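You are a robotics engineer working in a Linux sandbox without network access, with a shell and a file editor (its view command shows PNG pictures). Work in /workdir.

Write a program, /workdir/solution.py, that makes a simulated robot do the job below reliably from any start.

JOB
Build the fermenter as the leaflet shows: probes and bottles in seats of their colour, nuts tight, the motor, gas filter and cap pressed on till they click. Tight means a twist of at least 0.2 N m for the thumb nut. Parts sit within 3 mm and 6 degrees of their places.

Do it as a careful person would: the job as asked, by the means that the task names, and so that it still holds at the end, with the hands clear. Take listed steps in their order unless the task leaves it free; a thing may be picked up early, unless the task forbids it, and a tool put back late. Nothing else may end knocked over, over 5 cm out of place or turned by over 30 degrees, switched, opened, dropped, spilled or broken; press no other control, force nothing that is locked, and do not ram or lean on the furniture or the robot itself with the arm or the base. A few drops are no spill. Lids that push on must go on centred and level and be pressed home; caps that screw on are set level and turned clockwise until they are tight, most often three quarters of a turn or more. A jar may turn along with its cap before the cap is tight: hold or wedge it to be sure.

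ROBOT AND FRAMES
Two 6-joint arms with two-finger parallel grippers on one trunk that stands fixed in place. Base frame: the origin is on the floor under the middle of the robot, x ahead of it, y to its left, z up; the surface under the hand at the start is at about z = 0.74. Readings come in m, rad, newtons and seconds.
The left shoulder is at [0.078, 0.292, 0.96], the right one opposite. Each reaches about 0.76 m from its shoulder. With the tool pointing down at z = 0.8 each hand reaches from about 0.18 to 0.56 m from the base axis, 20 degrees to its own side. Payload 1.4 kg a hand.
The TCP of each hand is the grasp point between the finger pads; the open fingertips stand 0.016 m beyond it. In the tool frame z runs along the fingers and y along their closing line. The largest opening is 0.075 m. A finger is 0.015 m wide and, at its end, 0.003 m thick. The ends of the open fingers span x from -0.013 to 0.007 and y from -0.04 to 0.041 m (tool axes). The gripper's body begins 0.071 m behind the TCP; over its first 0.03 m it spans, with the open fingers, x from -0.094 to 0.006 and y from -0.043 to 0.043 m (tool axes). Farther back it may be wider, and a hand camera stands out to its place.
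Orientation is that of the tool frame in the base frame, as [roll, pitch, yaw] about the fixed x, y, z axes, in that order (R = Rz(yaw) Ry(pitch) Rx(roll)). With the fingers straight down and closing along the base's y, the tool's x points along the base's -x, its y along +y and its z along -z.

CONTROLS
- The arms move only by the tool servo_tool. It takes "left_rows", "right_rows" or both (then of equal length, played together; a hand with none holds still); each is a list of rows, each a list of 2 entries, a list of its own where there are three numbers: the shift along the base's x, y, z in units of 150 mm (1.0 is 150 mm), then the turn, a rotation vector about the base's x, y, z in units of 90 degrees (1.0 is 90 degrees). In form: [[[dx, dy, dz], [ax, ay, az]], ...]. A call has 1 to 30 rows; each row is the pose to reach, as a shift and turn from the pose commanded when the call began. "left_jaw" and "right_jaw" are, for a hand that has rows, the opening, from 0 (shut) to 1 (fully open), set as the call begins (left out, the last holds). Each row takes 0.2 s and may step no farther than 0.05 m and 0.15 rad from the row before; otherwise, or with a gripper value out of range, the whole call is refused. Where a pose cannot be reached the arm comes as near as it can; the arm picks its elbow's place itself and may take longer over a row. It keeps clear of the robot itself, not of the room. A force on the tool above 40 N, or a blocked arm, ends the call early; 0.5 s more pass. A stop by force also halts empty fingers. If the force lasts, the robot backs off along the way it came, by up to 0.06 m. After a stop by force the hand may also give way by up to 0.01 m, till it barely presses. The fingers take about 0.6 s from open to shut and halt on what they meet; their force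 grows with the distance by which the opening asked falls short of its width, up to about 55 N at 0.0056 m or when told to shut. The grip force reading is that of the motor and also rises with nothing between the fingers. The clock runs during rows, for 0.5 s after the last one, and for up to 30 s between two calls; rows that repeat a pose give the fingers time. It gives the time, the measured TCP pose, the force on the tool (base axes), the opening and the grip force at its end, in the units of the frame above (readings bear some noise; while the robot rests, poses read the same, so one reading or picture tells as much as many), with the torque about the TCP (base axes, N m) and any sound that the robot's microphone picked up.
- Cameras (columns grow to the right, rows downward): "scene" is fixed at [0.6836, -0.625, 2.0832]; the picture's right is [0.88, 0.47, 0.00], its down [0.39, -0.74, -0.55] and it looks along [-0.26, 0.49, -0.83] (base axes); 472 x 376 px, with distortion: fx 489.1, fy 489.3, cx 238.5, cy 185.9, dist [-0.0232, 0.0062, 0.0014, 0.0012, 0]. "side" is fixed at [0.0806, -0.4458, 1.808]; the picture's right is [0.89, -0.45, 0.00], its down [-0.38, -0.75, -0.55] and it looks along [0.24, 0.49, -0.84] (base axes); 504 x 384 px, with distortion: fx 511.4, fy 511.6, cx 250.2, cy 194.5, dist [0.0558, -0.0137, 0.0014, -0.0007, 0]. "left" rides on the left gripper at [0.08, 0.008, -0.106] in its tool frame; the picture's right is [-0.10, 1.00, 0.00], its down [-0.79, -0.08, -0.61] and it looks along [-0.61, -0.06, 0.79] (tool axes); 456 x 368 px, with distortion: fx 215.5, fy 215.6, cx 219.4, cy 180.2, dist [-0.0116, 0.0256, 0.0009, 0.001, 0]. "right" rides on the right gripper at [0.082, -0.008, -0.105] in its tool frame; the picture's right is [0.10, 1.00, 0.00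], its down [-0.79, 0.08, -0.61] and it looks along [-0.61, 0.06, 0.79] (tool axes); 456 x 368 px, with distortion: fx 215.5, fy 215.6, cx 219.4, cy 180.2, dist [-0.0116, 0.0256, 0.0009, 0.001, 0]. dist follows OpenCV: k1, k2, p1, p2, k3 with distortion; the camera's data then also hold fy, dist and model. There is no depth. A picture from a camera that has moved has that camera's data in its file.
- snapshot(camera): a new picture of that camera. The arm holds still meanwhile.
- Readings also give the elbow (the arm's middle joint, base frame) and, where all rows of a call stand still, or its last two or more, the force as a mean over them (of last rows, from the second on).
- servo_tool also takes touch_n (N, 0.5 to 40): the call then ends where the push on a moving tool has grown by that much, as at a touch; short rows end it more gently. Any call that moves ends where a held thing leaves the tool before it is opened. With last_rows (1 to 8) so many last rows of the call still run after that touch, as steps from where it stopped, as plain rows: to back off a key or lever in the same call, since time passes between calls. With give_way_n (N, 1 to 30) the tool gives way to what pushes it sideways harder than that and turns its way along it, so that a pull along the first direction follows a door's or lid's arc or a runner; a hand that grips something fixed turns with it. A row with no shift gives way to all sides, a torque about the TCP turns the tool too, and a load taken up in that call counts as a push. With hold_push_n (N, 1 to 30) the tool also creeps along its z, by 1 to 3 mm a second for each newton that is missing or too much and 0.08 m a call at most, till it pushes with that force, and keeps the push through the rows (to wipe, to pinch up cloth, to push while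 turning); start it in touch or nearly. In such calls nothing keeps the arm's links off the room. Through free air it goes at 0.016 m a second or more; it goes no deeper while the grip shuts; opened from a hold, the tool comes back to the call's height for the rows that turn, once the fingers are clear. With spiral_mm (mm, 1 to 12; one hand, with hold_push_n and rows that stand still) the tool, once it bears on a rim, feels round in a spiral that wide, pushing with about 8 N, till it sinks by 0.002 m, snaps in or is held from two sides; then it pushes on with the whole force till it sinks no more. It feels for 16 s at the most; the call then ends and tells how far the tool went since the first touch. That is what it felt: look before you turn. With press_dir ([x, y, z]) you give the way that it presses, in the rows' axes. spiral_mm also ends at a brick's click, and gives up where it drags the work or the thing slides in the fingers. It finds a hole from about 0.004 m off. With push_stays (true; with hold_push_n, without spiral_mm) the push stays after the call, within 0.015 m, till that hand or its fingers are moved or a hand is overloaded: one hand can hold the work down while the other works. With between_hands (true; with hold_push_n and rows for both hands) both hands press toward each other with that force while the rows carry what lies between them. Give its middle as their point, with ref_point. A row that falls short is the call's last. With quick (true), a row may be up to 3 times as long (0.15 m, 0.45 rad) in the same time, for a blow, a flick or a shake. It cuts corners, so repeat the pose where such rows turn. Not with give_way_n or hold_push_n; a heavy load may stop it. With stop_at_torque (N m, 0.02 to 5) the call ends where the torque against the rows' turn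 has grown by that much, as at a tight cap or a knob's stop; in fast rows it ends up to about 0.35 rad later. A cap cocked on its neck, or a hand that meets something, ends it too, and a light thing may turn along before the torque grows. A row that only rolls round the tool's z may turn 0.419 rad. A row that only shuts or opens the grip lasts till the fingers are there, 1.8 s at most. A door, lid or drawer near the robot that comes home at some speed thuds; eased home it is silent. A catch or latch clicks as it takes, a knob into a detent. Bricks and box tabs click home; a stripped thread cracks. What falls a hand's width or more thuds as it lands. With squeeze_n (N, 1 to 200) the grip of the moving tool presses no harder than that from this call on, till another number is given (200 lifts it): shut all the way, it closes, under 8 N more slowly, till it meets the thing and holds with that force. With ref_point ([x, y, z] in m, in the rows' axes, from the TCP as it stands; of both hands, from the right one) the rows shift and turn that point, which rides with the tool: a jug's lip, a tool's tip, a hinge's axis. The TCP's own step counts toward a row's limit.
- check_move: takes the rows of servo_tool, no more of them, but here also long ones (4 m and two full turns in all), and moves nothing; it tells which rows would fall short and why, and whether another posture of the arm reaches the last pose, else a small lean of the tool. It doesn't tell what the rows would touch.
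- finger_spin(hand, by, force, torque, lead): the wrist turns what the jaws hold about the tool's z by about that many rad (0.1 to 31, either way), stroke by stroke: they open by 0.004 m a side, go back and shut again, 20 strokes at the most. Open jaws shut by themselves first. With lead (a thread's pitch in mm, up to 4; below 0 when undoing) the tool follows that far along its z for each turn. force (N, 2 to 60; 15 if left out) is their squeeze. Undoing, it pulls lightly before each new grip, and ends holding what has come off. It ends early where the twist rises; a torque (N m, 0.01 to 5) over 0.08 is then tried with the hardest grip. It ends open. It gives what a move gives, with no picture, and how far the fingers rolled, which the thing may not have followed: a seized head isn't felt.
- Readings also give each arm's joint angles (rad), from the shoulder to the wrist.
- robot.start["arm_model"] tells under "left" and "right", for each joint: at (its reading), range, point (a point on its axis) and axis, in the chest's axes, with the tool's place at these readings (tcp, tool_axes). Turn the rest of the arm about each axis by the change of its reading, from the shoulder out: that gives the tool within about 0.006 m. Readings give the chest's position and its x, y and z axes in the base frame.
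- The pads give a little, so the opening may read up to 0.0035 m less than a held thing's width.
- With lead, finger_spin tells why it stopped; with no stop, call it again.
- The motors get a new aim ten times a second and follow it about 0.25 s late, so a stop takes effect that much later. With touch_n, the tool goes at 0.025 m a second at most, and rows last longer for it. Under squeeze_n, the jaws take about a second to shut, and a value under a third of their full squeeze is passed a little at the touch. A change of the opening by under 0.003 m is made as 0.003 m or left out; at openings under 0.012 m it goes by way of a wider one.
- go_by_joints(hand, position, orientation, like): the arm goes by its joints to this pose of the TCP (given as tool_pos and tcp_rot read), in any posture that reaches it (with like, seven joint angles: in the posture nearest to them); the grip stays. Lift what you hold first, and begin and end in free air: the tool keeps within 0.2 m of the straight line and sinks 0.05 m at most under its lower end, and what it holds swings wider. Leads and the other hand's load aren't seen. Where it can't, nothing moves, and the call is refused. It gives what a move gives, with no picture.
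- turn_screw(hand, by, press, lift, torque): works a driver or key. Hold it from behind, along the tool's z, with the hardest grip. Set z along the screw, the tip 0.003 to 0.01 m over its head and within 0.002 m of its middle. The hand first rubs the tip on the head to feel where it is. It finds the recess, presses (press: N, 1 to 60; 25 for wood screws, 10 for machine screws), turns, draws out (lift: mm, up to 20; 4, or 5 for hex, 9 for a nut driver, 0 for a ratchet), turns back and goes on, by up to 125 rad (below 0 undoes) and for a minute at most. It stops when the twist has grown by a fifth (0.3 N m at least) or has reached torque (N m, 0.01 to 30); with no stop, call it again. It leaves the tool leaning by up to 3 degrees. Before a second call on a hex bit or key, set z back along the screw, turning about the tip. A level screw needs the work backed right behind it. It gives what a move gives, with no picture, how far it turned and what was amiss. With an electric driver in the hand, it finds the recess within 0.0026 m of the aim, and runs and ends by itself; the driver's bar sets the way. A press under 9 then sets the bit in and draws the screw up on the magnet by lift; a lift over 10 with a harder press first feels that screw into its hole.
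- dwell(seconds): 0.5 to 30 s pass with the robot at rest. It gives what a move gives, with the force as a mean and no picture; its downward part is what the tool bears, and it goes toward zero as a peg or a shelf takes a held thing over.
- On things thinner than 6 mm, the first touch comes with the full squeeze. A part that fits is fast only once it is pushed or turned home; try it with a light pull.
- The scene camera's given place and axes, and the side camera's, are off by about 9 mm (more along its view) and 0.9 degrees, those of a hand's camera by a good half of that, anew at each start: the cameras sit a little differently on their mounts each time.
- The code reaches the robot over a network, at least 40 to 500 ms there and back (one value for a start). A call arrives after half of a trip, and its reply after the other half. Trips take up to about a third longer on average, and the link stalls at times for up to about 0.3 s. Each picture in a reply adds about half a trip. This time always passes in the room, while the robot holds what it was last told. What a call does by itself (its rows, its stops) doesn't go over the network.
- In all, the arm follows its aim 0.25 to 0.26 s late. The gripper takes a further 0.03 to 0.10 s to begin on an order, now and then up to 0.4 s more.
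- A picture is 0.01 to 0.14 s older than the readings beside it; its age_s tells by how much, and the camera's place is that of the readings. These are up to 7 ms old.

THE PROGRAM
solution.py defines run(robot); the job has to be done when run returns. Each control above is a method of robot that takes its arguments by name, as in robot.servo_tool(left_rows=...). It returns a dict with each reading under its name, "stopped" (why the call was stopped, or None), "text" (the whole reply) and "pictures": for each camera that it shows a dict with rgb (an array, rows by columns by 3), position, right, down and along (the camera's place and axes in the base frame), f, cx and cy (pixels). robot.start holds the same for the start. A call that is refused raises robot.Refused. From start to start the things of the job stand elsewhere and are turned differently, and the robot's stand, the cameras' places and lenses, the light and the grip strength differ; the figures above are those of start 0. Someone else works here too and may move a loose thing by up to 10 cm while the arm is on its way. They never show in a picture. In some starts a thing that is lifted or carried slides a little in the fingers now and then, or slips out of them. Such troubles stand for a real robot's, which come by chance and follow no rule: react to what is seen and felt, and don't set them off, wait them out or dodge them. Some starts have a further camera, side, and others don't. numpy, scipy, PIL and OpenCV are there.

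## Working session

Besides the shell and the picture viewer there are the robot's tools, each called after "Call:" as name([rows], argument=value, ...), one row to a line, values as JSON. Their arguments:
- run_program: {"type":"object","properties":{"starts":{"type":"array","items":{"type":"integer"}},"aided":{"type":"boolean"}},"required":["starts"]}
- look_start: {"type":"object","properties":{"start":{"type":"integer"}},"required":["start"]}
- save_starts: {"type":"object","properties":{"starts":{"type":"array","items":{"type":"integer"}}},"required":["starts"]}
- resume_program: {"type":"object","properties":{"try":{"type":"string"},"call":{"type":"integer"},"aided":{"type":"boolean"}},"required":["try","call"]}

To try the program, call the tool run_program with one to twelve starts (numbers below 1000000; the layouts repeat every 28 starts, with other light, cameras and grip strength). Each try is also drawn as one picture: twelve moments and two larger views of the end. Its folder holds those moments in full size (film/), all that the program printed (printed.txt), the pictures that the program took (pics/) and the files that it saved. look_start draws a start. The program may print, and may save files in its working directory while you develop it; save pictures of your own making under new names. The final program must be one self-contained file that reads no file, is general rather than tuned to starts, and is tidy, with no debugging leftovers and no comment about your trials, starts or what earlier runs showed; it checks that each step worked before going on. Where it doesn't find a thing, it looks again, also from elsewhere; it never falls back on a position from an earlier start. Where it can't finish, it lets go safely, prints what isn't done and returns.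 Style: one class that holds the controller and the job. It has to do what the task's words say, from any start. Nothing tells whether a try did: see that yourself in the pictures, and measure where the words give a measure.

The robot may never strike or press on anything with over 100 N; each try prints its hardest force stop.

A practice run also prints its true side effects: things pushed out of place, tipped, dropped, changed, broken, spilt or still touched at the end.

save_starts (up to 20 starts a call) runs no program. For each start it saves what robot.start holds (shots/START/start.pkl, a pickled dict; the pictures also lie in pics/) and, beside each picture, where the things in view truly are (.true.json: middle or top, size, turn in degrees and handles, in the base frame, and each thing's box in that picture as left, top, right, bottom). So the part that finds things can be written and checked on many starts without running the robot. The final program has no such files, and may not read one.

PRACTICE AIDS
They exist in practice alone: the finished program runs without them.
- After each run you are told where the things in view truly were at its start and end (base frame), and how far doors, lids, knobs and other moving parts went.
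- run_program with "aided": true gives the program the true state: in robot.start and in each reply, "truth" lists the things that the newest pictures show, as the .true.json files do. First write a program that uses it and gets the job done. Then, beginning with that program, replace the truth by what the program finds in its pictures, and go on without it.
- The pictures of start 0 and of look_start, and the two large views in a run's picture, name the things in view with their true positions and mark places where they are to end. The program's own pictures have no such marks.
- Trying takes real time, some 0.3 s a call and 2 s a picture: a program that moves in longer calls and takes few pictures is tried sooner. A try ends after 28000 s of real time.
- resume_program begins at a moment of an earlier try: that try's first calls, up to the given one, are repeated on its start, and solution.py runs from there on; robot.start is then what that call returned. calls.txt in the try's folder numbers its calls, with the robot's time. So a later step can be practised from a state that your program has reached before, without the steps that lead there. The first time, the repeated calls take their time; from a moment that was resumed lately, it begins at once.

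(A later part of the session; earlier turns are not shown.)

View /workdir/runs/041_start1054/film.png

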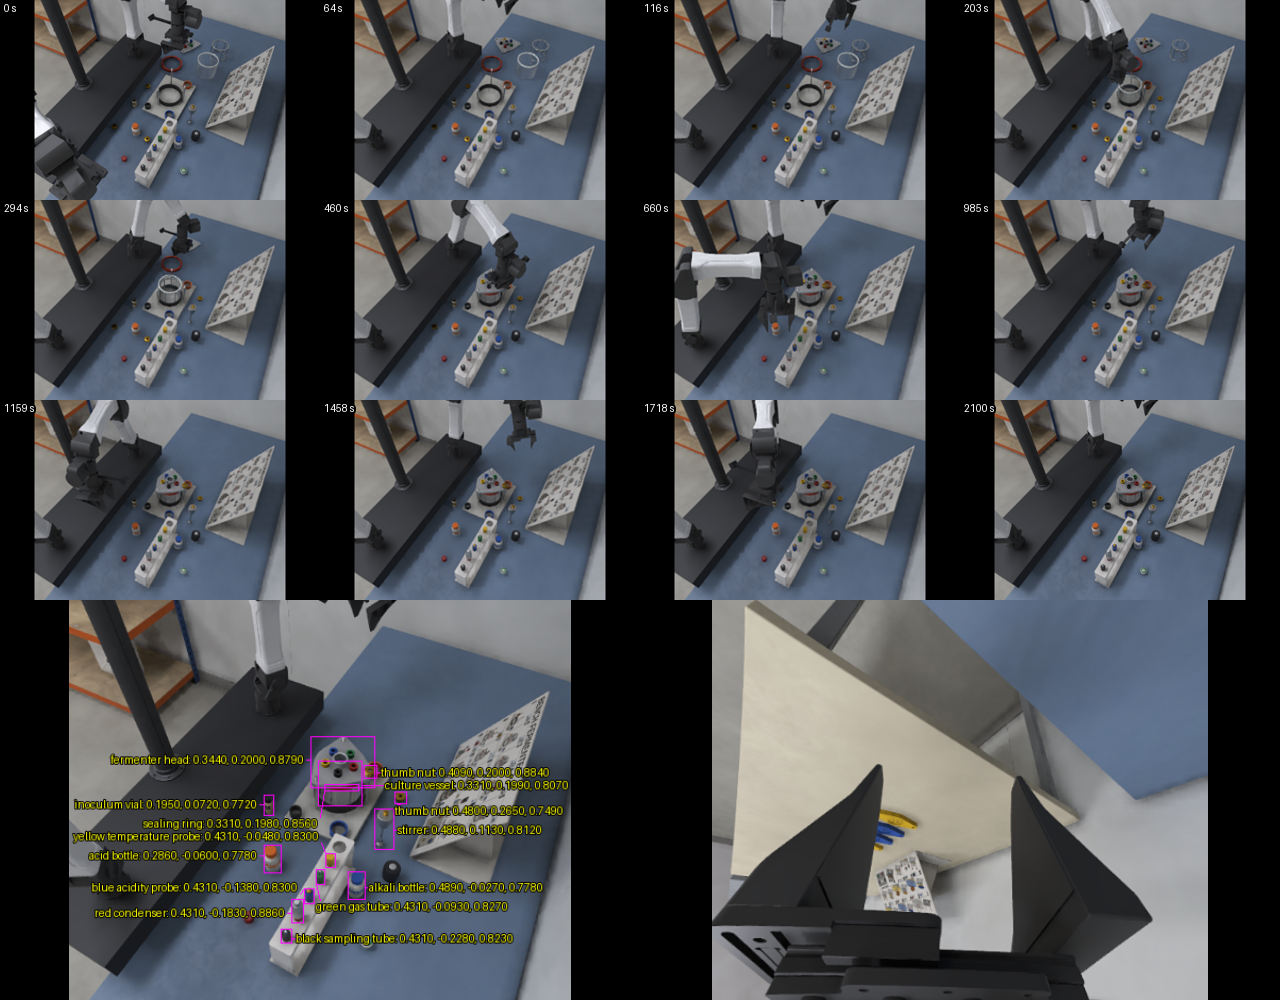

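```bash
cd /workdir && cat src/f_state.py src/g_motion.py
```

```text
def require(condition, complaint):
    if not condition:
        raise RuntimeError(complaint)


def cheapest(choices):
    """The choice of least cost, or None if none will do."""
    return min((choice for choice in choices if choice.cost < np.inf), key=lambda choice: choice.cost, default=None)


class Builder:
    """The controller and the job."""

    def __init__(self, robot):
        self.robot, self.troubles = robot, (RuntimeError, ValueError, robot.Refused)
        self.random = np.random.default_rng(0)
        self.nodes, self.covariance, self.views = [], np.zeros((0, 0)), []
        self.clicked, self.whim, self.snags = False, 0, []
        self.arms = [self.add_arm(name, robot.start) for name in HANDS]
        self.read(robot.start)
        for arm in self.arms:
            arm.mount = inverse(forward(arm.chain, arm.joints)) @ camera_pose(robot.start["pictures"][arm.name])
            arm.camera.local = arm.mount
        self.things = [self.add_thing(name) for name in ("robot", "base", "rack", "leaflet")]
        self.trunk, self.base, self.rack, self.leaflet = self.things
        self.trunk.known = True
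        self.attach(self.trunk, None, pose(UP * TABLE_Z), doubt((1, 1, 1), (1, 1, 2)))
        self.parts = [self.add_thing(part.name, part) for part in LEAFLET]
        self.things += self.parts

    # ------------------------------------------------------------ what is where (the Kalman filter)

    def add_node(self, parent, spread, **fields):
        node = Record(slot=slice(len(self.covariance), len(self.covariance) + 6), basis=np.eye(6), **fields)
        self.nodes.append(node)
        self.covariance = np.pad(self.covariance, (0, 6))
        self.attach(node, parent, np.eye(4), spread)
        return node

    def add_thing(self, name, part=None):
        return self.add_node(None, 0, name=name, part=part, shape=SHAPES[name], known=False, seen=False, missed=False,
                             doubted=False, placed=False, done=False, score=0, hunch=None, decoys=[], width=None,
                             play=None, top=None, top_frame=0)

    def add_arm(self, name, start):
        """An arm is a chain of nodes, one for each kind of error, from its stand to its camera."""
        chain = make_chain(start["arm_model"][name], start["chest position"])
        stand = self.add_node(None, doubt((8, 4, 3), (5, 14, 5), pose(chain.points[0])))
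        links = self.add_node(stand, doubt(12, 45))
        flange = self.add_node(links, doubt(1.5, 6))
        tool = self.add_node(flange, WOBBLE)
        camera = self.add_node(tool, doubt((4, 4, 7), 6))
        elbow, knuckle, motor = chain.points[2:5]
        sleeves = sleeve(elbow, knuckle, 38 * MM), sleeve(motor, motor + unit(motor - chain.wrist) * 58 * MM, 31 * MM)
        return Record(name=name, chain=chain, stand=stand, links=links, flange=flange, tool=tool, camera=camera,
                      joints=chain.at, aim=chain.at, offsets=np.zeros(6), slack=np.zeros(6), held=None, grip=0,
                      sleeves=sleeves, drag=np.ones((2, 6)), breakaway=None, calls_in_step=None, parked=False)

    def attach(self, node, parent, local, spread):
        """Sets a node anew, forgetting what was known of it."""
        node.parent, node.local = parent, local
        self.covariance[node.slot] = self.covariance[:, node.slot] = 0
        self.covariance[node.slot, node.slot] = spread

    def unsettle(self):
        """After a hard push, the base may stand a little differently among the things around it."""
        for thing in self.things:
            if thing is self.base or thing.parent is self.base and not thing.placed:
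                self.covariance[thing.slot, thing.slot] += doubt((4, 4, 0), (0, 0, 15))

    def rates(self, node):
        """How the errors of all nodes move one of them."""
        rates = np.zeros((6, len(self.covariance)))
        while node:
            rates[:, node.slot] = adjoint(frame_of(node)) @ node.basis
            node = node.parent
        return rates

    def bending(self, arm, joints):
        """How far the joints truly stand from their readings."""
        return arm.offsets + arm.slack + SAG_PER_LEVER * joint_rates(arm.chain, joints, HAND_MIDDLE)[..., 2]

    def pose_links(self, arm):
        joints = arm.joints + self.bending(arm, arm.joints)
        arm.links.local = forward(arm.chain, joints)
        rates = joint_rates(arm.chain, joints, (0, 0, 0)).reshape(6, 2, 3)
        arm.links.basis = (rates @ arm.links.local[:3, :3]).reshape(6, 6).T

    def tools_at(self, arm, joints):
        bent = joints + self.bending(arm, joints)
        return arm.stand.local @ forward(arm.chain, bent) @ arm.flange.local @ arm.tool.local

    def joints_for(self, arm, tools):
        bent = backward(arm.chain, inverse(arm.stand.local) @ tools @ inverse(arm.flange.local @ arm.tool.local))
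        return bent - self.bending(arm, bent - self.bending(arm, bent))

    def read(self, reply):
        """Takes in a reply's readings. What was learnt of an arm's wobble fades as it moves."""
        self.clicked |= any(sound in str(reply.get("heard")) for sound in ("snap", "click"))
        for arm in self.arms:
            reading = {key.removeprefix(arm.name + "_"): value for key, value in reply.items()}
            tool = pose(reading["tool_pos"], Rotation.from_euler("xyz", reading["tcp_rot"]).as_matrix())
            joints = np.array(reading["joint angles"])[JOINTS]
            joints += np.clip(backward(arm.chain, tool) - joints, -0.006, 0.006)
            moved, arm.joints = joints - arm.joints, joints
            arm.slack = np.clip(arm.slack - moved, -BACKLASH, BACKLASH)
            arm.opening, arm.moment = reading["opening"], reading["moment"]
            keep, wobble = np.exp(-length(moved) / 0.8), arm.tool
            wobble.local = pose(keep * wobble.local[:3, 3], keep * rotation_vector(wobble.local))
            self.covariance[wobble.slot] *= keep
            self.covariance[:, wobble.slot] *= keep
            self.covariance[wobble.slot, wobble.slot] += (1 - keep ** 2) * WOBBLE
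            self.pose_links(arm)

    def scene(self, view, without=None):
        things = [(thing.shape, frame_of(thing)) for thing in self.things if thing.known and thing is not without]
        veils = [(veil, frame_of(thing)) for veil, thing in ((TRUNK_VEIL, self.trunk), (FLOOR_VEIL, self.base))
                 if thing.known and thing is not without]
        return things + veils + view.bystanders + [(shape, view.camera @ view.tool) for shape in view.hand]

    def spread_in_view(self, arm, node, frame):
        """How the errors of all nodes move a node against a camera, and the covariance of that."""
        rates = adjoint(inverse(frame)) @ (self.rates(node) - self.rates(arm.camera))
        return rates, rates @ self.covariance @ rates.T

    def correct(self, rates, spread, fit):
        gain = self.covariance @ rates.T @ inverse(np.eye(6) + fit.information @ spread)
        change = gain @ fit.pull
        self.covariance -= gain @ fit.information @ (rates @ self.covariance)
        self.covariance = (self.covariance + self.covariance.T) / 2
        for node in self.nodes:
            node.local = node.local @ pose(*change[node.slot].reshape(2, 3))
        for arm in self.arms:
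            arm.offsets = arm.offsets + change[arm.links.slot]
            self.pose_links(arm)

    def observe(self, arm, view, thing):
        """Fits a thing to the newest view, and corrects everything by it if it shows as it should."""
        frame, others = frame_of(thing), self.scene(view, thing)
        rates, spread = self.spread_in_view(arm, thing, frame)
        distance = length(apply(frame, thing.shape.centre) - view.camera[:3, 3])
        spread += doubt(distance, distance / thing.shape.reach, pose(thing.shape.centre)) * 0.4
        fit = fit_shape(view, thing.shape, frame, spread, others)
        if thing.play is not None and fit.evidence > 8 and (thing is arm.held or fit.support < 0.6):
            shifted = fit_shape(view, thing.shape, frame, spread + thing.play, others)
            oddness = shifted.move @ np.linalg.solve(spread + thing.play, shifted.move)
            hurdle = 0.1 + 1 / fit.evidence if thing is arm.held else 0.02 + min(0.007 * oddness, 0.1)
            if shifted.support > max(fit.support + hurdle + 1 / fit.evidence, 0.44):
                fit, spread = shifted, spread + thing.play
                self.covariance[thing.slot, thing.slot] += thing.play
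        thing.seen = fit.support > 0.36 and fit.support > min(0.34 + 0.02 * fit.shift, 0.54)
        thing.missed = not thing.seen and fit.evidence > 14
        if thing.seen:
            self.correct(rates, spread, fit)
            view.camera = frame_of(arm.camera)
        return fit

    def still_picture(self, arm):
        """A picture from a hand's camera, taken anew if the arm has moved since the last readings."""
        for _ in range(3):
            picture = self.robot.snapshot(camera=arm.name)["pictures"][arm.name]
            if length((camera_pose(picture) - forward(arm.chain, arm.joints) @ arm.mount)[:3, 3]) < 1.4 * MM:
                break
            self.read(self.robot.dwell(seconds=0.5))
        return picture

    def look(self, arm):
        """Takes a picture and corrects everything by the known things in it."""
        view = make_view(self.still_picture(arm))
        view.camera, view.tool, view.arm = frame_of(arm.camera), inverse(arm.camera.local), arm
        view.hand, view.bystanders = (finger_shape(arm.opening), palm_shape(arm.opening)), list(self.bystanders(arm))
        for thing in [self.base, self.rack, *self.parts]:
            thing.seen = thing.missed = False
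            if thing.known and remoteness(view, thing.shape, frame_of(thing)) < 0.35:
                self.observe(arm, view, thing)
        view.spread = self.spread_in_view(arm, None, np.eye(4))[1]
        return view

    # ------------------------------------------------------------ moving an arm

    def play(self, arm, aims, opening=None, **options):
        """Sends joint aims as rows of tool poses."""
        if arm.calls_in_step is None:
            self.fall_in_step(arm)
        aims = np.clip(aims, arm.chain.low, arm.chain.high)
        aims = even_rows(arm.chain, [arm.aim, *aims], (140 if options.get("quick") else 47) * MM)
        if opening is not None:
            options[arm.name + "_jaw"] = float(np.clip(opening / FULL_OPENING, 0, 1))
        arm.parked = False
        for batch in np.array_split(aims, (len(aims) + 29) // 30):
            start, tools = forward(arm.chain, arm.aim), forward(arm.chain, batch)
            shifts, turns = tools[:, :3, 3] - start[:3, 3], rotation_vector(tools @ inverse(start))
            options[arm.name + "_rows"] = np.stack([shifts / 0.15, turns / (90 * DEG)], 1).tolist()
            reply = self.robot.servo_tool(**options)
            self.read(reply)
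            arm.aim, arm.calls_in_step = batch[-1], arm.calls_in_step + 1
            if reply["stopped"] or any("out of reach" in key for key in reply):
                arm.calls_in_step = None
                if "force" in str(reply["stopped"]):
                    self.unsettle()
                require(not reply["stopped"], reply["stopped"])
                break

    def fall_in_step(self, arm):
        """Rows count from the commanded pose, which is never read, so now and then it is set to a known one."""
        arm.aim, arm.calls_in_step = np.clip(self.aims_for(arm, arm.joints), arm.chain.low, arm.chain.high), 0
        tool = forward(arm.chain, arm.aim)
        angles = Rotation.from_matrix(tool[:3, :3]).as_euler("xyz")
        try:
            self.read(self.robot.go_by_joints(hand=arm.name, position=tool[:3, 3].tolist(),
                                              orientation=angles.tolist(), like=np.insert(arm.aim, 2, 0).tolist()))
        except self.robot.Refused:
            arm.calls_in_step = CALLS_IN_STEP

    def aims_for(self, arm, joints, ways=0.0, push=0.0):
        """Where the soft joints are aimed so as to bear what is held, push down, and slide some ways."""
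        weight, middle = 0.0, PINCH
        if arm.held:
            weight, middle = arm.held.part.weight, apply(arm.held.local, UP * arm.held.shape.centre[2])
        strain = (weight - push) * joint_rates(arm.chain, joints, middle)[..., 2] / STIFFNESS
        levers = joint_rates(arm.chain, joints, HAND_MIDDLE)[..., 2]
        lag = (FRICTION_LAG + LAG_PER_LEVER * abs(levers)) * (1 + weight / 25) * np.where(ways > 0, *arm.drag)
        return joints + strain + DROOP_PER_LEVER * levers + ways * lag

    def glide(self, arm, path, stride, opening=None, free=True):
        """Follows a path of joint angles with each aim ahead by its joint's friction, which free moves measure."""
        rows = even_rows(arm.chain, [arm.joints, *path], stride)
        steps = np.diff([arm.joints, *rows], axis=0)
        aims, rest = self.aims_for(arm, rows, np.clip(steps / 0.0008, -1, 1)), self.aims_for(arm, rows[-1])
        self.play(arm, [*aims, aims[-1], aims[-1], rest], opening)
        if free and len(rows) > 2:
            steady = np.array([(steps[-3:] > 0.004).all(0), (steps[-3:] < -0.004).all(0)])
            short = np.clip((rows[-1] - arm.joints) / (aims[-1] - rest + 1e-9), -0.4, 0.4)
            arm.drag = np.clip(arm.drag + (0.1 if arm.held else 0.3) * short * steady, 0.3, 2)

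    def slide(self, arm, goal, stride=10 * MM, opening=None, free=True):
        """Moves the tool straight to a pose."""
        start = frame_of(arm.tool)
        move = inverse(start) @ goal
        shares = np.linspace(0, 1, int(length(move[:3, 3]) / stride) + 2)[1:]
        tools = np.array([start @ pose(share * move[:3, 3], share * rotation_vector(move)) for share in shares])
        self.glide(arm, self.joints_for(arm, tools), 1.2 * stride, opening, free)

    def steer(self, arm, miss, tolerance, joints=WRIST[:2]):
        """Nudges wrist joints, which yield smoothly to short pulses, till a function of the tool pose is near zero."""
        for count in range(8):
            misses = np.array([miss(tool) for tool in self.tools_at(arm, arm.joints + 1e-3 * np.eye(7, 6))])
            if length(misses[6]) < tolerance * (1 + count / 8):
                break
            wanted, before = np.zeros(6), arm.joints
            wanted[joints] = np.clip(np.linalg.solve((misses[joints] - misses[6]).T, -1e-3 * misses[6]), -0.04, 0.04)
            ways = np.sign(wanted) * (abs(wanted) > min(2 * tolerance, 0.9 * abs(wanted).max()))
            pulse = ways * (abs(wanted) / 0.7 + np.where(ways > 0, *arm.breakaway))
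            self.play(arm, self.aims_for(arm, before) + np.outer((1, 1, 0.3), pulse))
            short = np.clip(1.1 * (wanted - arm.joints + before) * ways, -0.005, 0.005)
            arm.breakaway = np.clip(arm.breakaway + short * [ways > 0, ways < 0], 0.001, 0.03)

    def set_jaws(self, arm, opening, squeeze=200):
        """Moves the fingers while the arm rests without strain."""
        self.play(arm, [arm.joints] * (8 if opening == 0 else 4), opening, squeeze_n=squeeze)

    def bystanders(self, arm):
        """The shape and the pose of the other arm, if that stays where it is because it holds a part."""
        for other in self.arms:
            if other.held and other is not arm:
                tool, points = frame_of(other.tool), hand_points(other.opening, other.mount)[0]
                moves, (x, _, z) = link_moves(other.chain, other.joints)[ELBOW:], points.T / MM
                pieces = [apply(inverse(tool) @ move, link) for move, link in zip(moves, other.sleeves)]
                pieces += [points[z > -40], points[(z < -35) & (x < 7)], points[x > 7]]
                yield make_shape(blocks=[(piece / MM, "void") for piece in pieces]), tool

    def reliefs(self, without=None, fitted=(), extras=()):
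        """Height maps of what stands on the table, as it is now or once some more parts are fitted."""
        things = [thing for thing in self.things if (thing.known or thing in fitted) and thing is not without
                  and all(thing is not arm.held for arm in self.arms)]
        for thing in things:
            frame = self.final_frame(thing) if thing in fitted else frame_of(thing)
            if abs((frame - thing.top_frame) * (0.1, 0.1, 0.1, 1)).max() > 0.5 * MM:
                thing.top, thing.top_frame = top_view(thing.shape, frame), frame
        return reliefs_of([thing.top for thing in things] + [top_view(*extra) for extra in extras])

    def hazard(self, arm, joints, opening, reliefs, passing=False):
        """The cost of how near the arm comes to things, at each of some joint angles."""
        points, shares = hand_points(opening, arm.mount)
        tools, moves = self.tools_at(arm, joints), link_moves(arm.chain, joints)
        cost = crowding(reliefs, scatter(tools, points), 1.0 if passing else shares)
        links = [scatter(arm.stand.local @ move, link) for move, link in zip(moves[ELBOW:], arm.sleeves)]
        cost += crowding(reliefs, np.hstack(links))
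        near = np.flatnonzero(tools[:, 0, 3] < 0.33)
        as_read = scatter(moves[-1][near] @ arm.chain.tool, points)
        room = (abs(as_read - TRUNK_MIDDLE) - TRUNK_GUARD).max(2).min(1)
        cost[near] += np.where(room < 0, CROWDING_COST[-1], np.interp(room, (0, 15 * MM), (6, 0)))
        if not passing:
            cost += np.minimum(crowding(reliefs, scatter(tools, SIGHT_LINE)) / 10, 2.5)
        elif arm.held:
            cost += crowding(reliefs, scatter(tools @ arm.held.local, arm.held.shape.skin))
        return cost

    def awkwardness(self, arm, tools, opening, reliefs, passing=False):
        """The cost of tool poses, for the joints and for what stands near; infinite where one won't do."""
        joints = self.joints_for(arm, tools)
        room = joint_room(arm.chain, joints)
        cost = np.where(room > 0.04, 5 * np.clip(1 - room / 0.25, 0, 1) ** 2, np.inf)
        cost += 4 * (joints[:, 4] - np.pi / 2) ** 2
        for snag in self.snags:
            cost += 20 * (abs((tools - snag) * (1, 1, 1, 10)).max((1, 2)) < 0.15)
        for batch in np.array_split(np.flatnonzero(room > 0.04), len(tools) // 300 + 1):
            if len(batch):
                cost[batch] += self.hazard(arm, joints[batch], opening, reliefs, passing)
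        return np.where(cost < CROWDING_COST[-1], cost, np.inf)

    def travel(self, arm, goal, opening=None):
        """Takes the tool up, across and down to a pose, with an idle other arm out of the way."""
        for other in self.arms:
            if other is not arm and not other.held:
                self.park(other)
        self.cross(arm, goal, opening)
        if length((frame_of(arm.tool) - goal)[:3, 3]) > 30 * MM:
            self.cross(arm, goal, opening)
        require(length((frame_of(arm.tool) - goal)[:3, 3]) < 40 * MM, "the arm fell short")

    def park(self, arm):
        if not arm.parked:
            side = np.sign(arm.chain.points[0, 1])
            self.cross(arm, pose((0.22, 0.56 * side, 1.04)) @ pointing(side, 0.3))
            arm.parked = True

    def ladder(self, arm, tool, opening, reliefs):
        """Joint angles that lift the tool in steps, with the hazard up to each. The steps go aside from what
        stands close, and lean the tool outward where reach runs short."""
        rungs, hazards = [self.joints_for(arm, tool)], [0]
        while tool[2, 3] < 1.2:
            foot = apply(tool @ arm.held.local, (0, 0, 0)) if arm.held else tool[:3, 3]
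            across = unit(np.cross(UP, foot - arm.chain.points[0]))
            tools = RUNGS[:, None] @ hinge(across, -np.arange(0, 20, 2) * DEG, foot) @ tool
            within = joint_room(arm.chain, self.joints_for(arm, tools)) > 0.04
            ways = np.flatnonzero(within.any(1))
            if not len(ways):
                break
            tools = tools[ways, within.argmax(1)[ways]]
            joints = self.joints_for(arm, tools)
            costs = self.hazard(arm, joints, opening, reliefs, True) + np.where(ways, 0.5, 0.02)
            tool = tools[costs.argmin()]
            rungs.append(joints[costs.argmin()])
            hazards.append(hazards[-1] + costs.min())
        return np.array(rungs), hazards

    def check_reach(self, arm, goal, tolerance):
        nearest = self.tools_at(arm, np.clip(self.joints_for(arm, goal), arm.chain.low, arm.chain.high))
        require(length((nearest - goal)[:3, 3]) < tolerance, "it is out of reach")

    def cross(self, arm, goal, opening=None):
        if arm.calls_in_step is None or arm.calls_in_step >= CALLS_IN_STEP:
            self.fall_in_step(arm)
        self.check_reach(arm, goal, 25 * MM)
        arm.breakaway = np.full((2, 6), 0.009 + 0.001 * (arm.held.part.weight if arm.held else 0))
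        start, reliefs, width = frame_of(arm.tool), self.reliefs(extras=self.bystanders(arm)), opening or arm.opening
        (up, climb), (down, descent) = self.ladder(arm, start, width, reliefs), self.ladder(arm, goal, width, reliefs)
        routes = {}
        for height in np.arange(min(start[2, 3], goal[2, 3]), 1.25, RUNG):
            i, j = (int(np.clip(round((height - tool[2, 3]) / RUNG), 0, len(rungs) - 1))
                    for tool, rungs in ((start, up), (goal, down)))
            hazard = self.hazard(arm, even_rows(arm.chain, [up[i], down[j]], 12 * MM), width, reliefs, True)
            routes[i, j] = climb[i] + 5 * hazard.sum() + descent[j]
            if not hazard.any():
                break
        i, j = min(routes, key=routes.get)
        self.glide(arm, [*up[1:i + 1], *down[j::-1]], 35 * MM, opening)
```

```bash
cd /workdir && cat src/h_search.py
```

```text
    # ------------------------------------------------------------ finding things

    def best_view(self, arm, spots, wanted, earlier=(), low=0.98):
        """The high pose, unlike some earlier ones, that shows most of the wanted spots, and how well it shows each."""
        count, shoulder = 900, arm.chain.points[0]
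        bearing, radius, height, twist, tilt = self.random.uniform((-1.3, 0.2, low, -1.7, -0.3),
                                                                   (1.3, 0.5, low + 0.08, 1.7, 0.6), (count, 5)).T
        tools = pointing(bearing + twist, tilt) @ hinge((1, 0, 0), self.random.uniform(-0.4, 0.4, count))
        tools[:, :3, 3] = np.c_[shoulder[0] + radius * np.cos(bearing), shoulder[1] + radius * np.sin(bearing), height]
        reliefs = self.reliefs()
        tools = tools[self.awkwardness(arm, tools, FULL_OPENING, reliefs, True) < 2.5]
        shown = visibility(tools @ arm.camera.local, spots, reliefs[..., 0])
        gain = shown @ wanted
        for joints in earlier:
            gain *= np.minimum(length((self.joints_for(arm, tools) - joints) * (1, 1, 1, 1, 2, 1)), 1.5)
        return tools[gain.argmax()], shown[gain.argmax()]

    def inspect(self, thing, unlike=None, point=None):
        """Takes a close, slanting look at a thing or a point of it, from across some earlier view."""
        middle = apply(frame_of(thing), thing.shape.centre if point is None else point)
        top = np.r_[middle[:2], max(heights_at(self.reliefs()[..., 3], middle), middle[2])]
        heading, tilt, roll, distance = self.random.uniform((-2.8, 0.1, -0.5, 0.05), (2.8, 0.9, 0.5, 0.22), (900, 4)).T
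        tools = pose(middle) @ pointing(heading, tilt) @ hinge((1, 0, 0), roll)
        tools[:, :3, 3] -= tools[:, :3, 2] * (distance + thing.shape.reach)[:, None]
        cameras, arms = tools @ self.arms[0].camera.local, [arm for arm in self.arms if not arm.held]
        sides, shown = unit(cameras[:, :3, 3] - middle), visibility(cameras, top[None], self.reliefs(thing)[..., 0])
        costs = 25 * distance + 12 * abs(sides[:, 2] - 0.5) - 20 * shown[:, 0]
        if unlike:
            costs -= 9 * length(np.cross(sides, unit(unlike.camera[:3, 3] - middle)))
        costs = costs + [self.awkwardness(arm, tools, FULL_OPENING, self.reliefs(extras=self.bystanders(arm)), True)
                         + arm.parked for arm in arms]
        require(np.isfinite(costs.min()), "no camera can get near it")
        side, best = np.unravel_index(costs.argmin(), costs.shape)
        self.travel(arms[side], tools[best], FULL_OPENING)
        return self.look(arms[side])

    def keep(self, view, sought=None):
        """Keeps a view for finding things, tied to the base."""
        view.open, view.anchor = open_table(view, self.scene(view, sought)), inverse(frame_of(self.base)) @ view.camera
        self.views = self.views[-19:] + [view]

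    def observe_fingers(self, arm, view):
        fingers, palm = view.hand
        rates, spread = self.spread_in_view(arm, arm.tool, frame_of(arm.tool))
        spread += doubt(0.2, 3)
        fit = fit_shape(view, fingers, frame_of(arm.tool), spread, [(palm, frame_of(arm.tool))])
        if fit.support > 0.5:
            self.correct(rates, spread, fit)
            view.camera, view.tool = frame_of(arm.camera), inverse(arm.camera.local)

    def calibrate(self, arm):
        """Learns an arm's errors from views of its own fingers and of the base."""
        spots, earlier = np.mgrid[-0.1:0.11:0.04, -0.14:0.15:0.04, 0.05:0.06].reshape(3, -1).T, []
        for _ in range(14):
            middle = frame_of(self.base)[:3, 3] if self.base.known else (0.38, self.random.uniform(0, 0.2), TABLE_Z)
            self.travel(arm, self.best_view(arm, middle + spots, np.ones(len(spots)), earlier)[0], FULL_OPENING)
            view = self.look(arm)
            self.observe_fingers(arm, view)
            if not self.base.known:
                self.keep(view)
                if self.locate(self.base):
                    self.observe(arm, view, self.base)
                self.base.known, self.views = self.base.seen, []
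            if self.base.seen:
                self.observe(arm, view, self.trunk)
                self.keep(view)
                earlier.append(arm.joints)
            if len(earlier) == 4:
                return
        raise RuntimeError("the base is not to be seen")

    def weigh(self, thing, parent, frame, spread):
        """Fits a thing near a pose to the kept views. Returns a sighting, scored by how well they bear it out."""
        given, trust, evidence, count = spread, 0, 0, 0
        for view in sorted(self.views, key=lambda view: remoteness(view, thing.shape, frame)):
            if remoteness(view, thing.shape, frame) > 0.5 or count == (4 if thing.part else 8):
                break
            to_thing = adjoint(inverse(frame))
            unsure = spread + (doubt(1.2, 4) if self.base.known else to_thing @ view.spread @ to_thing.T)
            fit = fit_shape(view, thing.shape, frame, unsure, self.scene(view, thing))
            trust, evidence = trust + fit.support * fit.evidence, evidence + fit.evidence
            count += fit.evidence > 0
            if fit.support > 0.4:
                gain = spread @ inverse(np.eye(6) + fit.information @ unsure)
                frame = frame @ pose(*(gain @ fit.pull).reshape(2, 3))
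                spread = spread - 0.8 * gain @ fit.information @ spread
            if count == 2 and trust < 0.1 * evidence:
                break
        return Record(score=trust / (evidence + 4), trust=trust, parent=parent, frame=frame, spread=given)

    def candidates(self, thing):
        """Poses at which a thing may be, with the node that each rests on and how unsure it is."""
        part = thing.part
        if part and thing.parent and (part.parent == "base" or self.named(part.parent).placed):
            home = self.home_berth(thing)
            yield home.parent, frame_of(home), doubt((2, 2, 4), (40, 40, 0), pose(thing.shape.centre))
        if part and part.hangs and self.rack.known:
            for berth in self.rack_berths(thing):
                yield self.rack, frame_of(berth), doubt((1, 1, 0.3), (15, 15, 0), pose(UP * part.hangs))
        taken, reach = self.reliefs(self.trunk)[..., 0] > TABLE_Z + MM, (5, 5, 0.2) if part else (15, 25, 0)
        if thing is self.leaflet:
            taken[:map_cells(apply(frame_of(self.base), self.base.shape.high))[0]] = True
        for attitude in [np.eye(4)] + (part.lies if part else []):
            lying, sway = abs(attitude[2, 2]) < 0.9, 1.3 / thing.shape.reach
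            headings = np.arange(-24, 25, 3) if not part else np.arange(0, 360, 6 if lying or part.keyed else 360)
            turn = (0, sway, max(60, 5 * sway)) if lying else (0, 0, 60 * (len(headings) > 1))
            spread = doubt(reach, turn, inverse(attitude))
            for frame in likely_places(self.views, thing.shape, attitude, headings * DEG, taken, 5):
                yield self.base if self.base.known else None, frame, spread

    def tumbles(self, thing, frame):
        """The ways in which a thing can rest on a level surface at about a pose, as candidates."""
        middle = apply(frame, thing.shape.centre)
        ceiling = np.clip(middle[2] - 4 * MM, TABLE_Z + MM, heights_at(self.reliefs()[..., 2], middle) + 5 * MM)
        spot = pose((*middle[:2], LEVELS[LEVELS < ceiling].max()))
        for attitude in [np.eye(4)] + thing.part.lies:
            lying = abs(attitude[2, 2]) < 0.9
            spread = doubt((3, 3, 0.3), (0, 60 * lying, 200 * lying), inverse(attitude))
            for heading in range(0, 360, 30 if lying else 360):
                yield self.base, spot @ hinge(UP, heading * DEG) @ attitude, spread

    def first_sighting(self, thing):
        """The best sighting of a thing in the rack or on the table, where it stands more likely than it lies."""
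        best = Record(score=0, frame=np.eye(4))
        for candidate in self.candidates(thing):
            best = max(best, self.weigh(thing, *candidate), key=lambda seen: seen.score * (4 + is_upright(seen.frame)))
            if best.score > 0.6 and thing is not self.leaflet:
                break
        return best

    def stray_sighting(self, thing, extent):
        """The best sighting of a thing that may have fallen any way up onto anything. Besides meeting edges
        where it should, it has to explain as many edges and pixels as any other good one does."""
        shape, frame, views = thing.shape, frame_of(thing), self.views[-7:]
        for view in views:
            expect(view, self.scene(view))
        strays = stray_poses(views, shape, [np.eye(4)] + thing.part.lies, self.reliefs()[..., 0],
                             apply(frame, shape.centre), extent, self.random)
        spread = doubt(2, 2 / shape.reach, pose(shape.centre))
        candidates = [(self.base, stray, spread) for stray in [frame, *strays]] + list(self.candidates(thing))
        for place in [frame, *strays[:1]]:
            candidates += self.tumbles(thing, place)
        sightings = [self.weigh(thing, *candidate) for candidate in candidates]
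        for sighting, decoy in itertools.product(sightings, thing.decoys):
            sighting.score *= length(apply(sighting.frame, shape.centre) - decoy) > 35 * MM or sighting.score > 0.55
        best = max(sightings, key=lambda sighting: sighting.score)
        good = [sighting for sighting in sightings if sighting.score > max(0.7 * best.score, 0.3)]
        covers = [np.sum([cover(view, shape, sighting.frame) for view in views], 0) for sighting in good]
        for sighting, (gain, area) in zip(good, covers):
            if not thing.part.wall:
                sighting.score *= np.clip(gain / max(np.max(covers, 0)[0], 0.15 * area, 1), 0, 1) ** 2
            sighting.score *= (sighting.trust / max(other.trust for other in good)) ** 0.4
            sighting.score *= 1.05 if sighting.spread is spread else 1.15
        best = max(good, key=lambda sighting: sighting.score, default=best)
        if thing.part.reversible and best.frame[:3, 2] @ (2 * UP - best.frame[:3, 3]) < 0:
            best.frame = best.frame @ hinge((1, 0, 0), np.pi, shape.centre)
        return best

    def locate(self, thing, enough=0.42, extent=0.12):
        """Looks for a thing in the kept views; for one that was lost, mainly within an extent of its last place."""
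        for view in self.views:
            view.camera = frame_of(self.base) @ view.anchor
        lost = thing.part and thing.parent
        best = self.stray_sighting(thing, extent) if lost else self.first_sighting(thing)
        thing.score, thing.hunch = best.score, best.frame[:3, 3] if best.score > 0.2 else None
        if best.score > enough:
            self.attach(thing, best.parent, inverse(frame_of(best.parent)) @ best.frame,
                        best.spread * (4 if thing is self.base else 1))
            thing.known, thing.doubted = True, bool(lost) or not is_upright(best.frame)
            thing.play = best.spread if thing.part else None
            for view in self.views:
                view.open = np.minimum(view.open, open_table(view, [(thing.shape, best.frame)]))
        return thing.known

    def locate_all(self, enough):
        for name in SEARCH_ORDER:
            for thing in self.things:
                if thing.name == name and not thing.known:
                    self.locate(thing, enough)

    def survey(self, sought, middle, extent, sharpness, limit):
        """Looks over the table from ever new places, around a point first, until some things are found."""
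        (x0, y0), (x1, y1) = WORK_AREA
        spots = np.mgrid[x0:x1:0.025, y0:y1:0.025, TABLE_Z + 0.012:1].reshape(3, -1).T
        wanted = 1 / (1 + length((spots - middle)[:, :2] / extent) ** sharpness)
        for view in self.views:
            wanted *= 1 - 0.6 * visibility(view.camera[None], spots, self.reliefs()[..., 0])[0]
        next_try = 0.45 * wanted.sum()
        for count in range(limit):
            wanted *= heights_at(self.reliefs()[..., 3], spots) < spots[:, 2] + 5 * MM
            low = 0.89 if count > 10 and count % 2 else 0.98
            offers = [(arm, *self.best_view(arm, spots, wanted, low=low)) for arm in self.arms if not arm.held]
            arm, tool, shown = max(offers, key=lambda offer: offer[2] @ wanted / (1 + offer[0].parked))
            self.travel(arm, tool, FULL_OPENING)
            self.keep(self.look(arm))
            wanted *= 1 - 0.7 * shown
            if len(self.views) > 1 and (wanted.sum() < next_try or count % 5 == 4):
                self.locate_all(max(0.45 - 0.008 * count, 0.36))
                if all(thing.known for thing in sought):
                    return
                for thing in sought:
                    if not thing.known and thing.hunch is not None:
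                        wanted[length(spots - thing.hunch).argsort()[:4]] += 0.1 * wanted.sum()
                next_try = 0.55 * wanted.sum()

    def search(self, thing):
        """Looks afresh for a thing, from where it was last known outward, and then closely at how it rests."""
        self.views, view, lost_at = [], None, frame_of(thing if thing.parent else self.base)
        if not thing.known:
            self.survey([thing], lost_at[:3, 3], 0.09 if thing.parent else 1.0, 3.5, 30)
        if not thing.known:
            thing.decoys = []
            raise RuntimeError("it is nowhere to be seen")
        self.views = self.views[-1:]
        with contextlib.suppress(RuntimeError):
            for _ in range(2):
                view = self.inspect(thing, view)
                self.keep(view, thing)
        self.lose(thing)
        if not (view and self.locate(thing, np.clip(0.86 - thing.score - 0.05 * self.whim, 0.33, 0.42), 15 * MM)):
            thing.decoys.append(apply(frame_of(thing), thing.shape.centre))
            thing.local = inverse(frame_of(self.base)) @ lost_at
            raise RuntimeError("what looked like it is something else")
        thing.doubted = False
```

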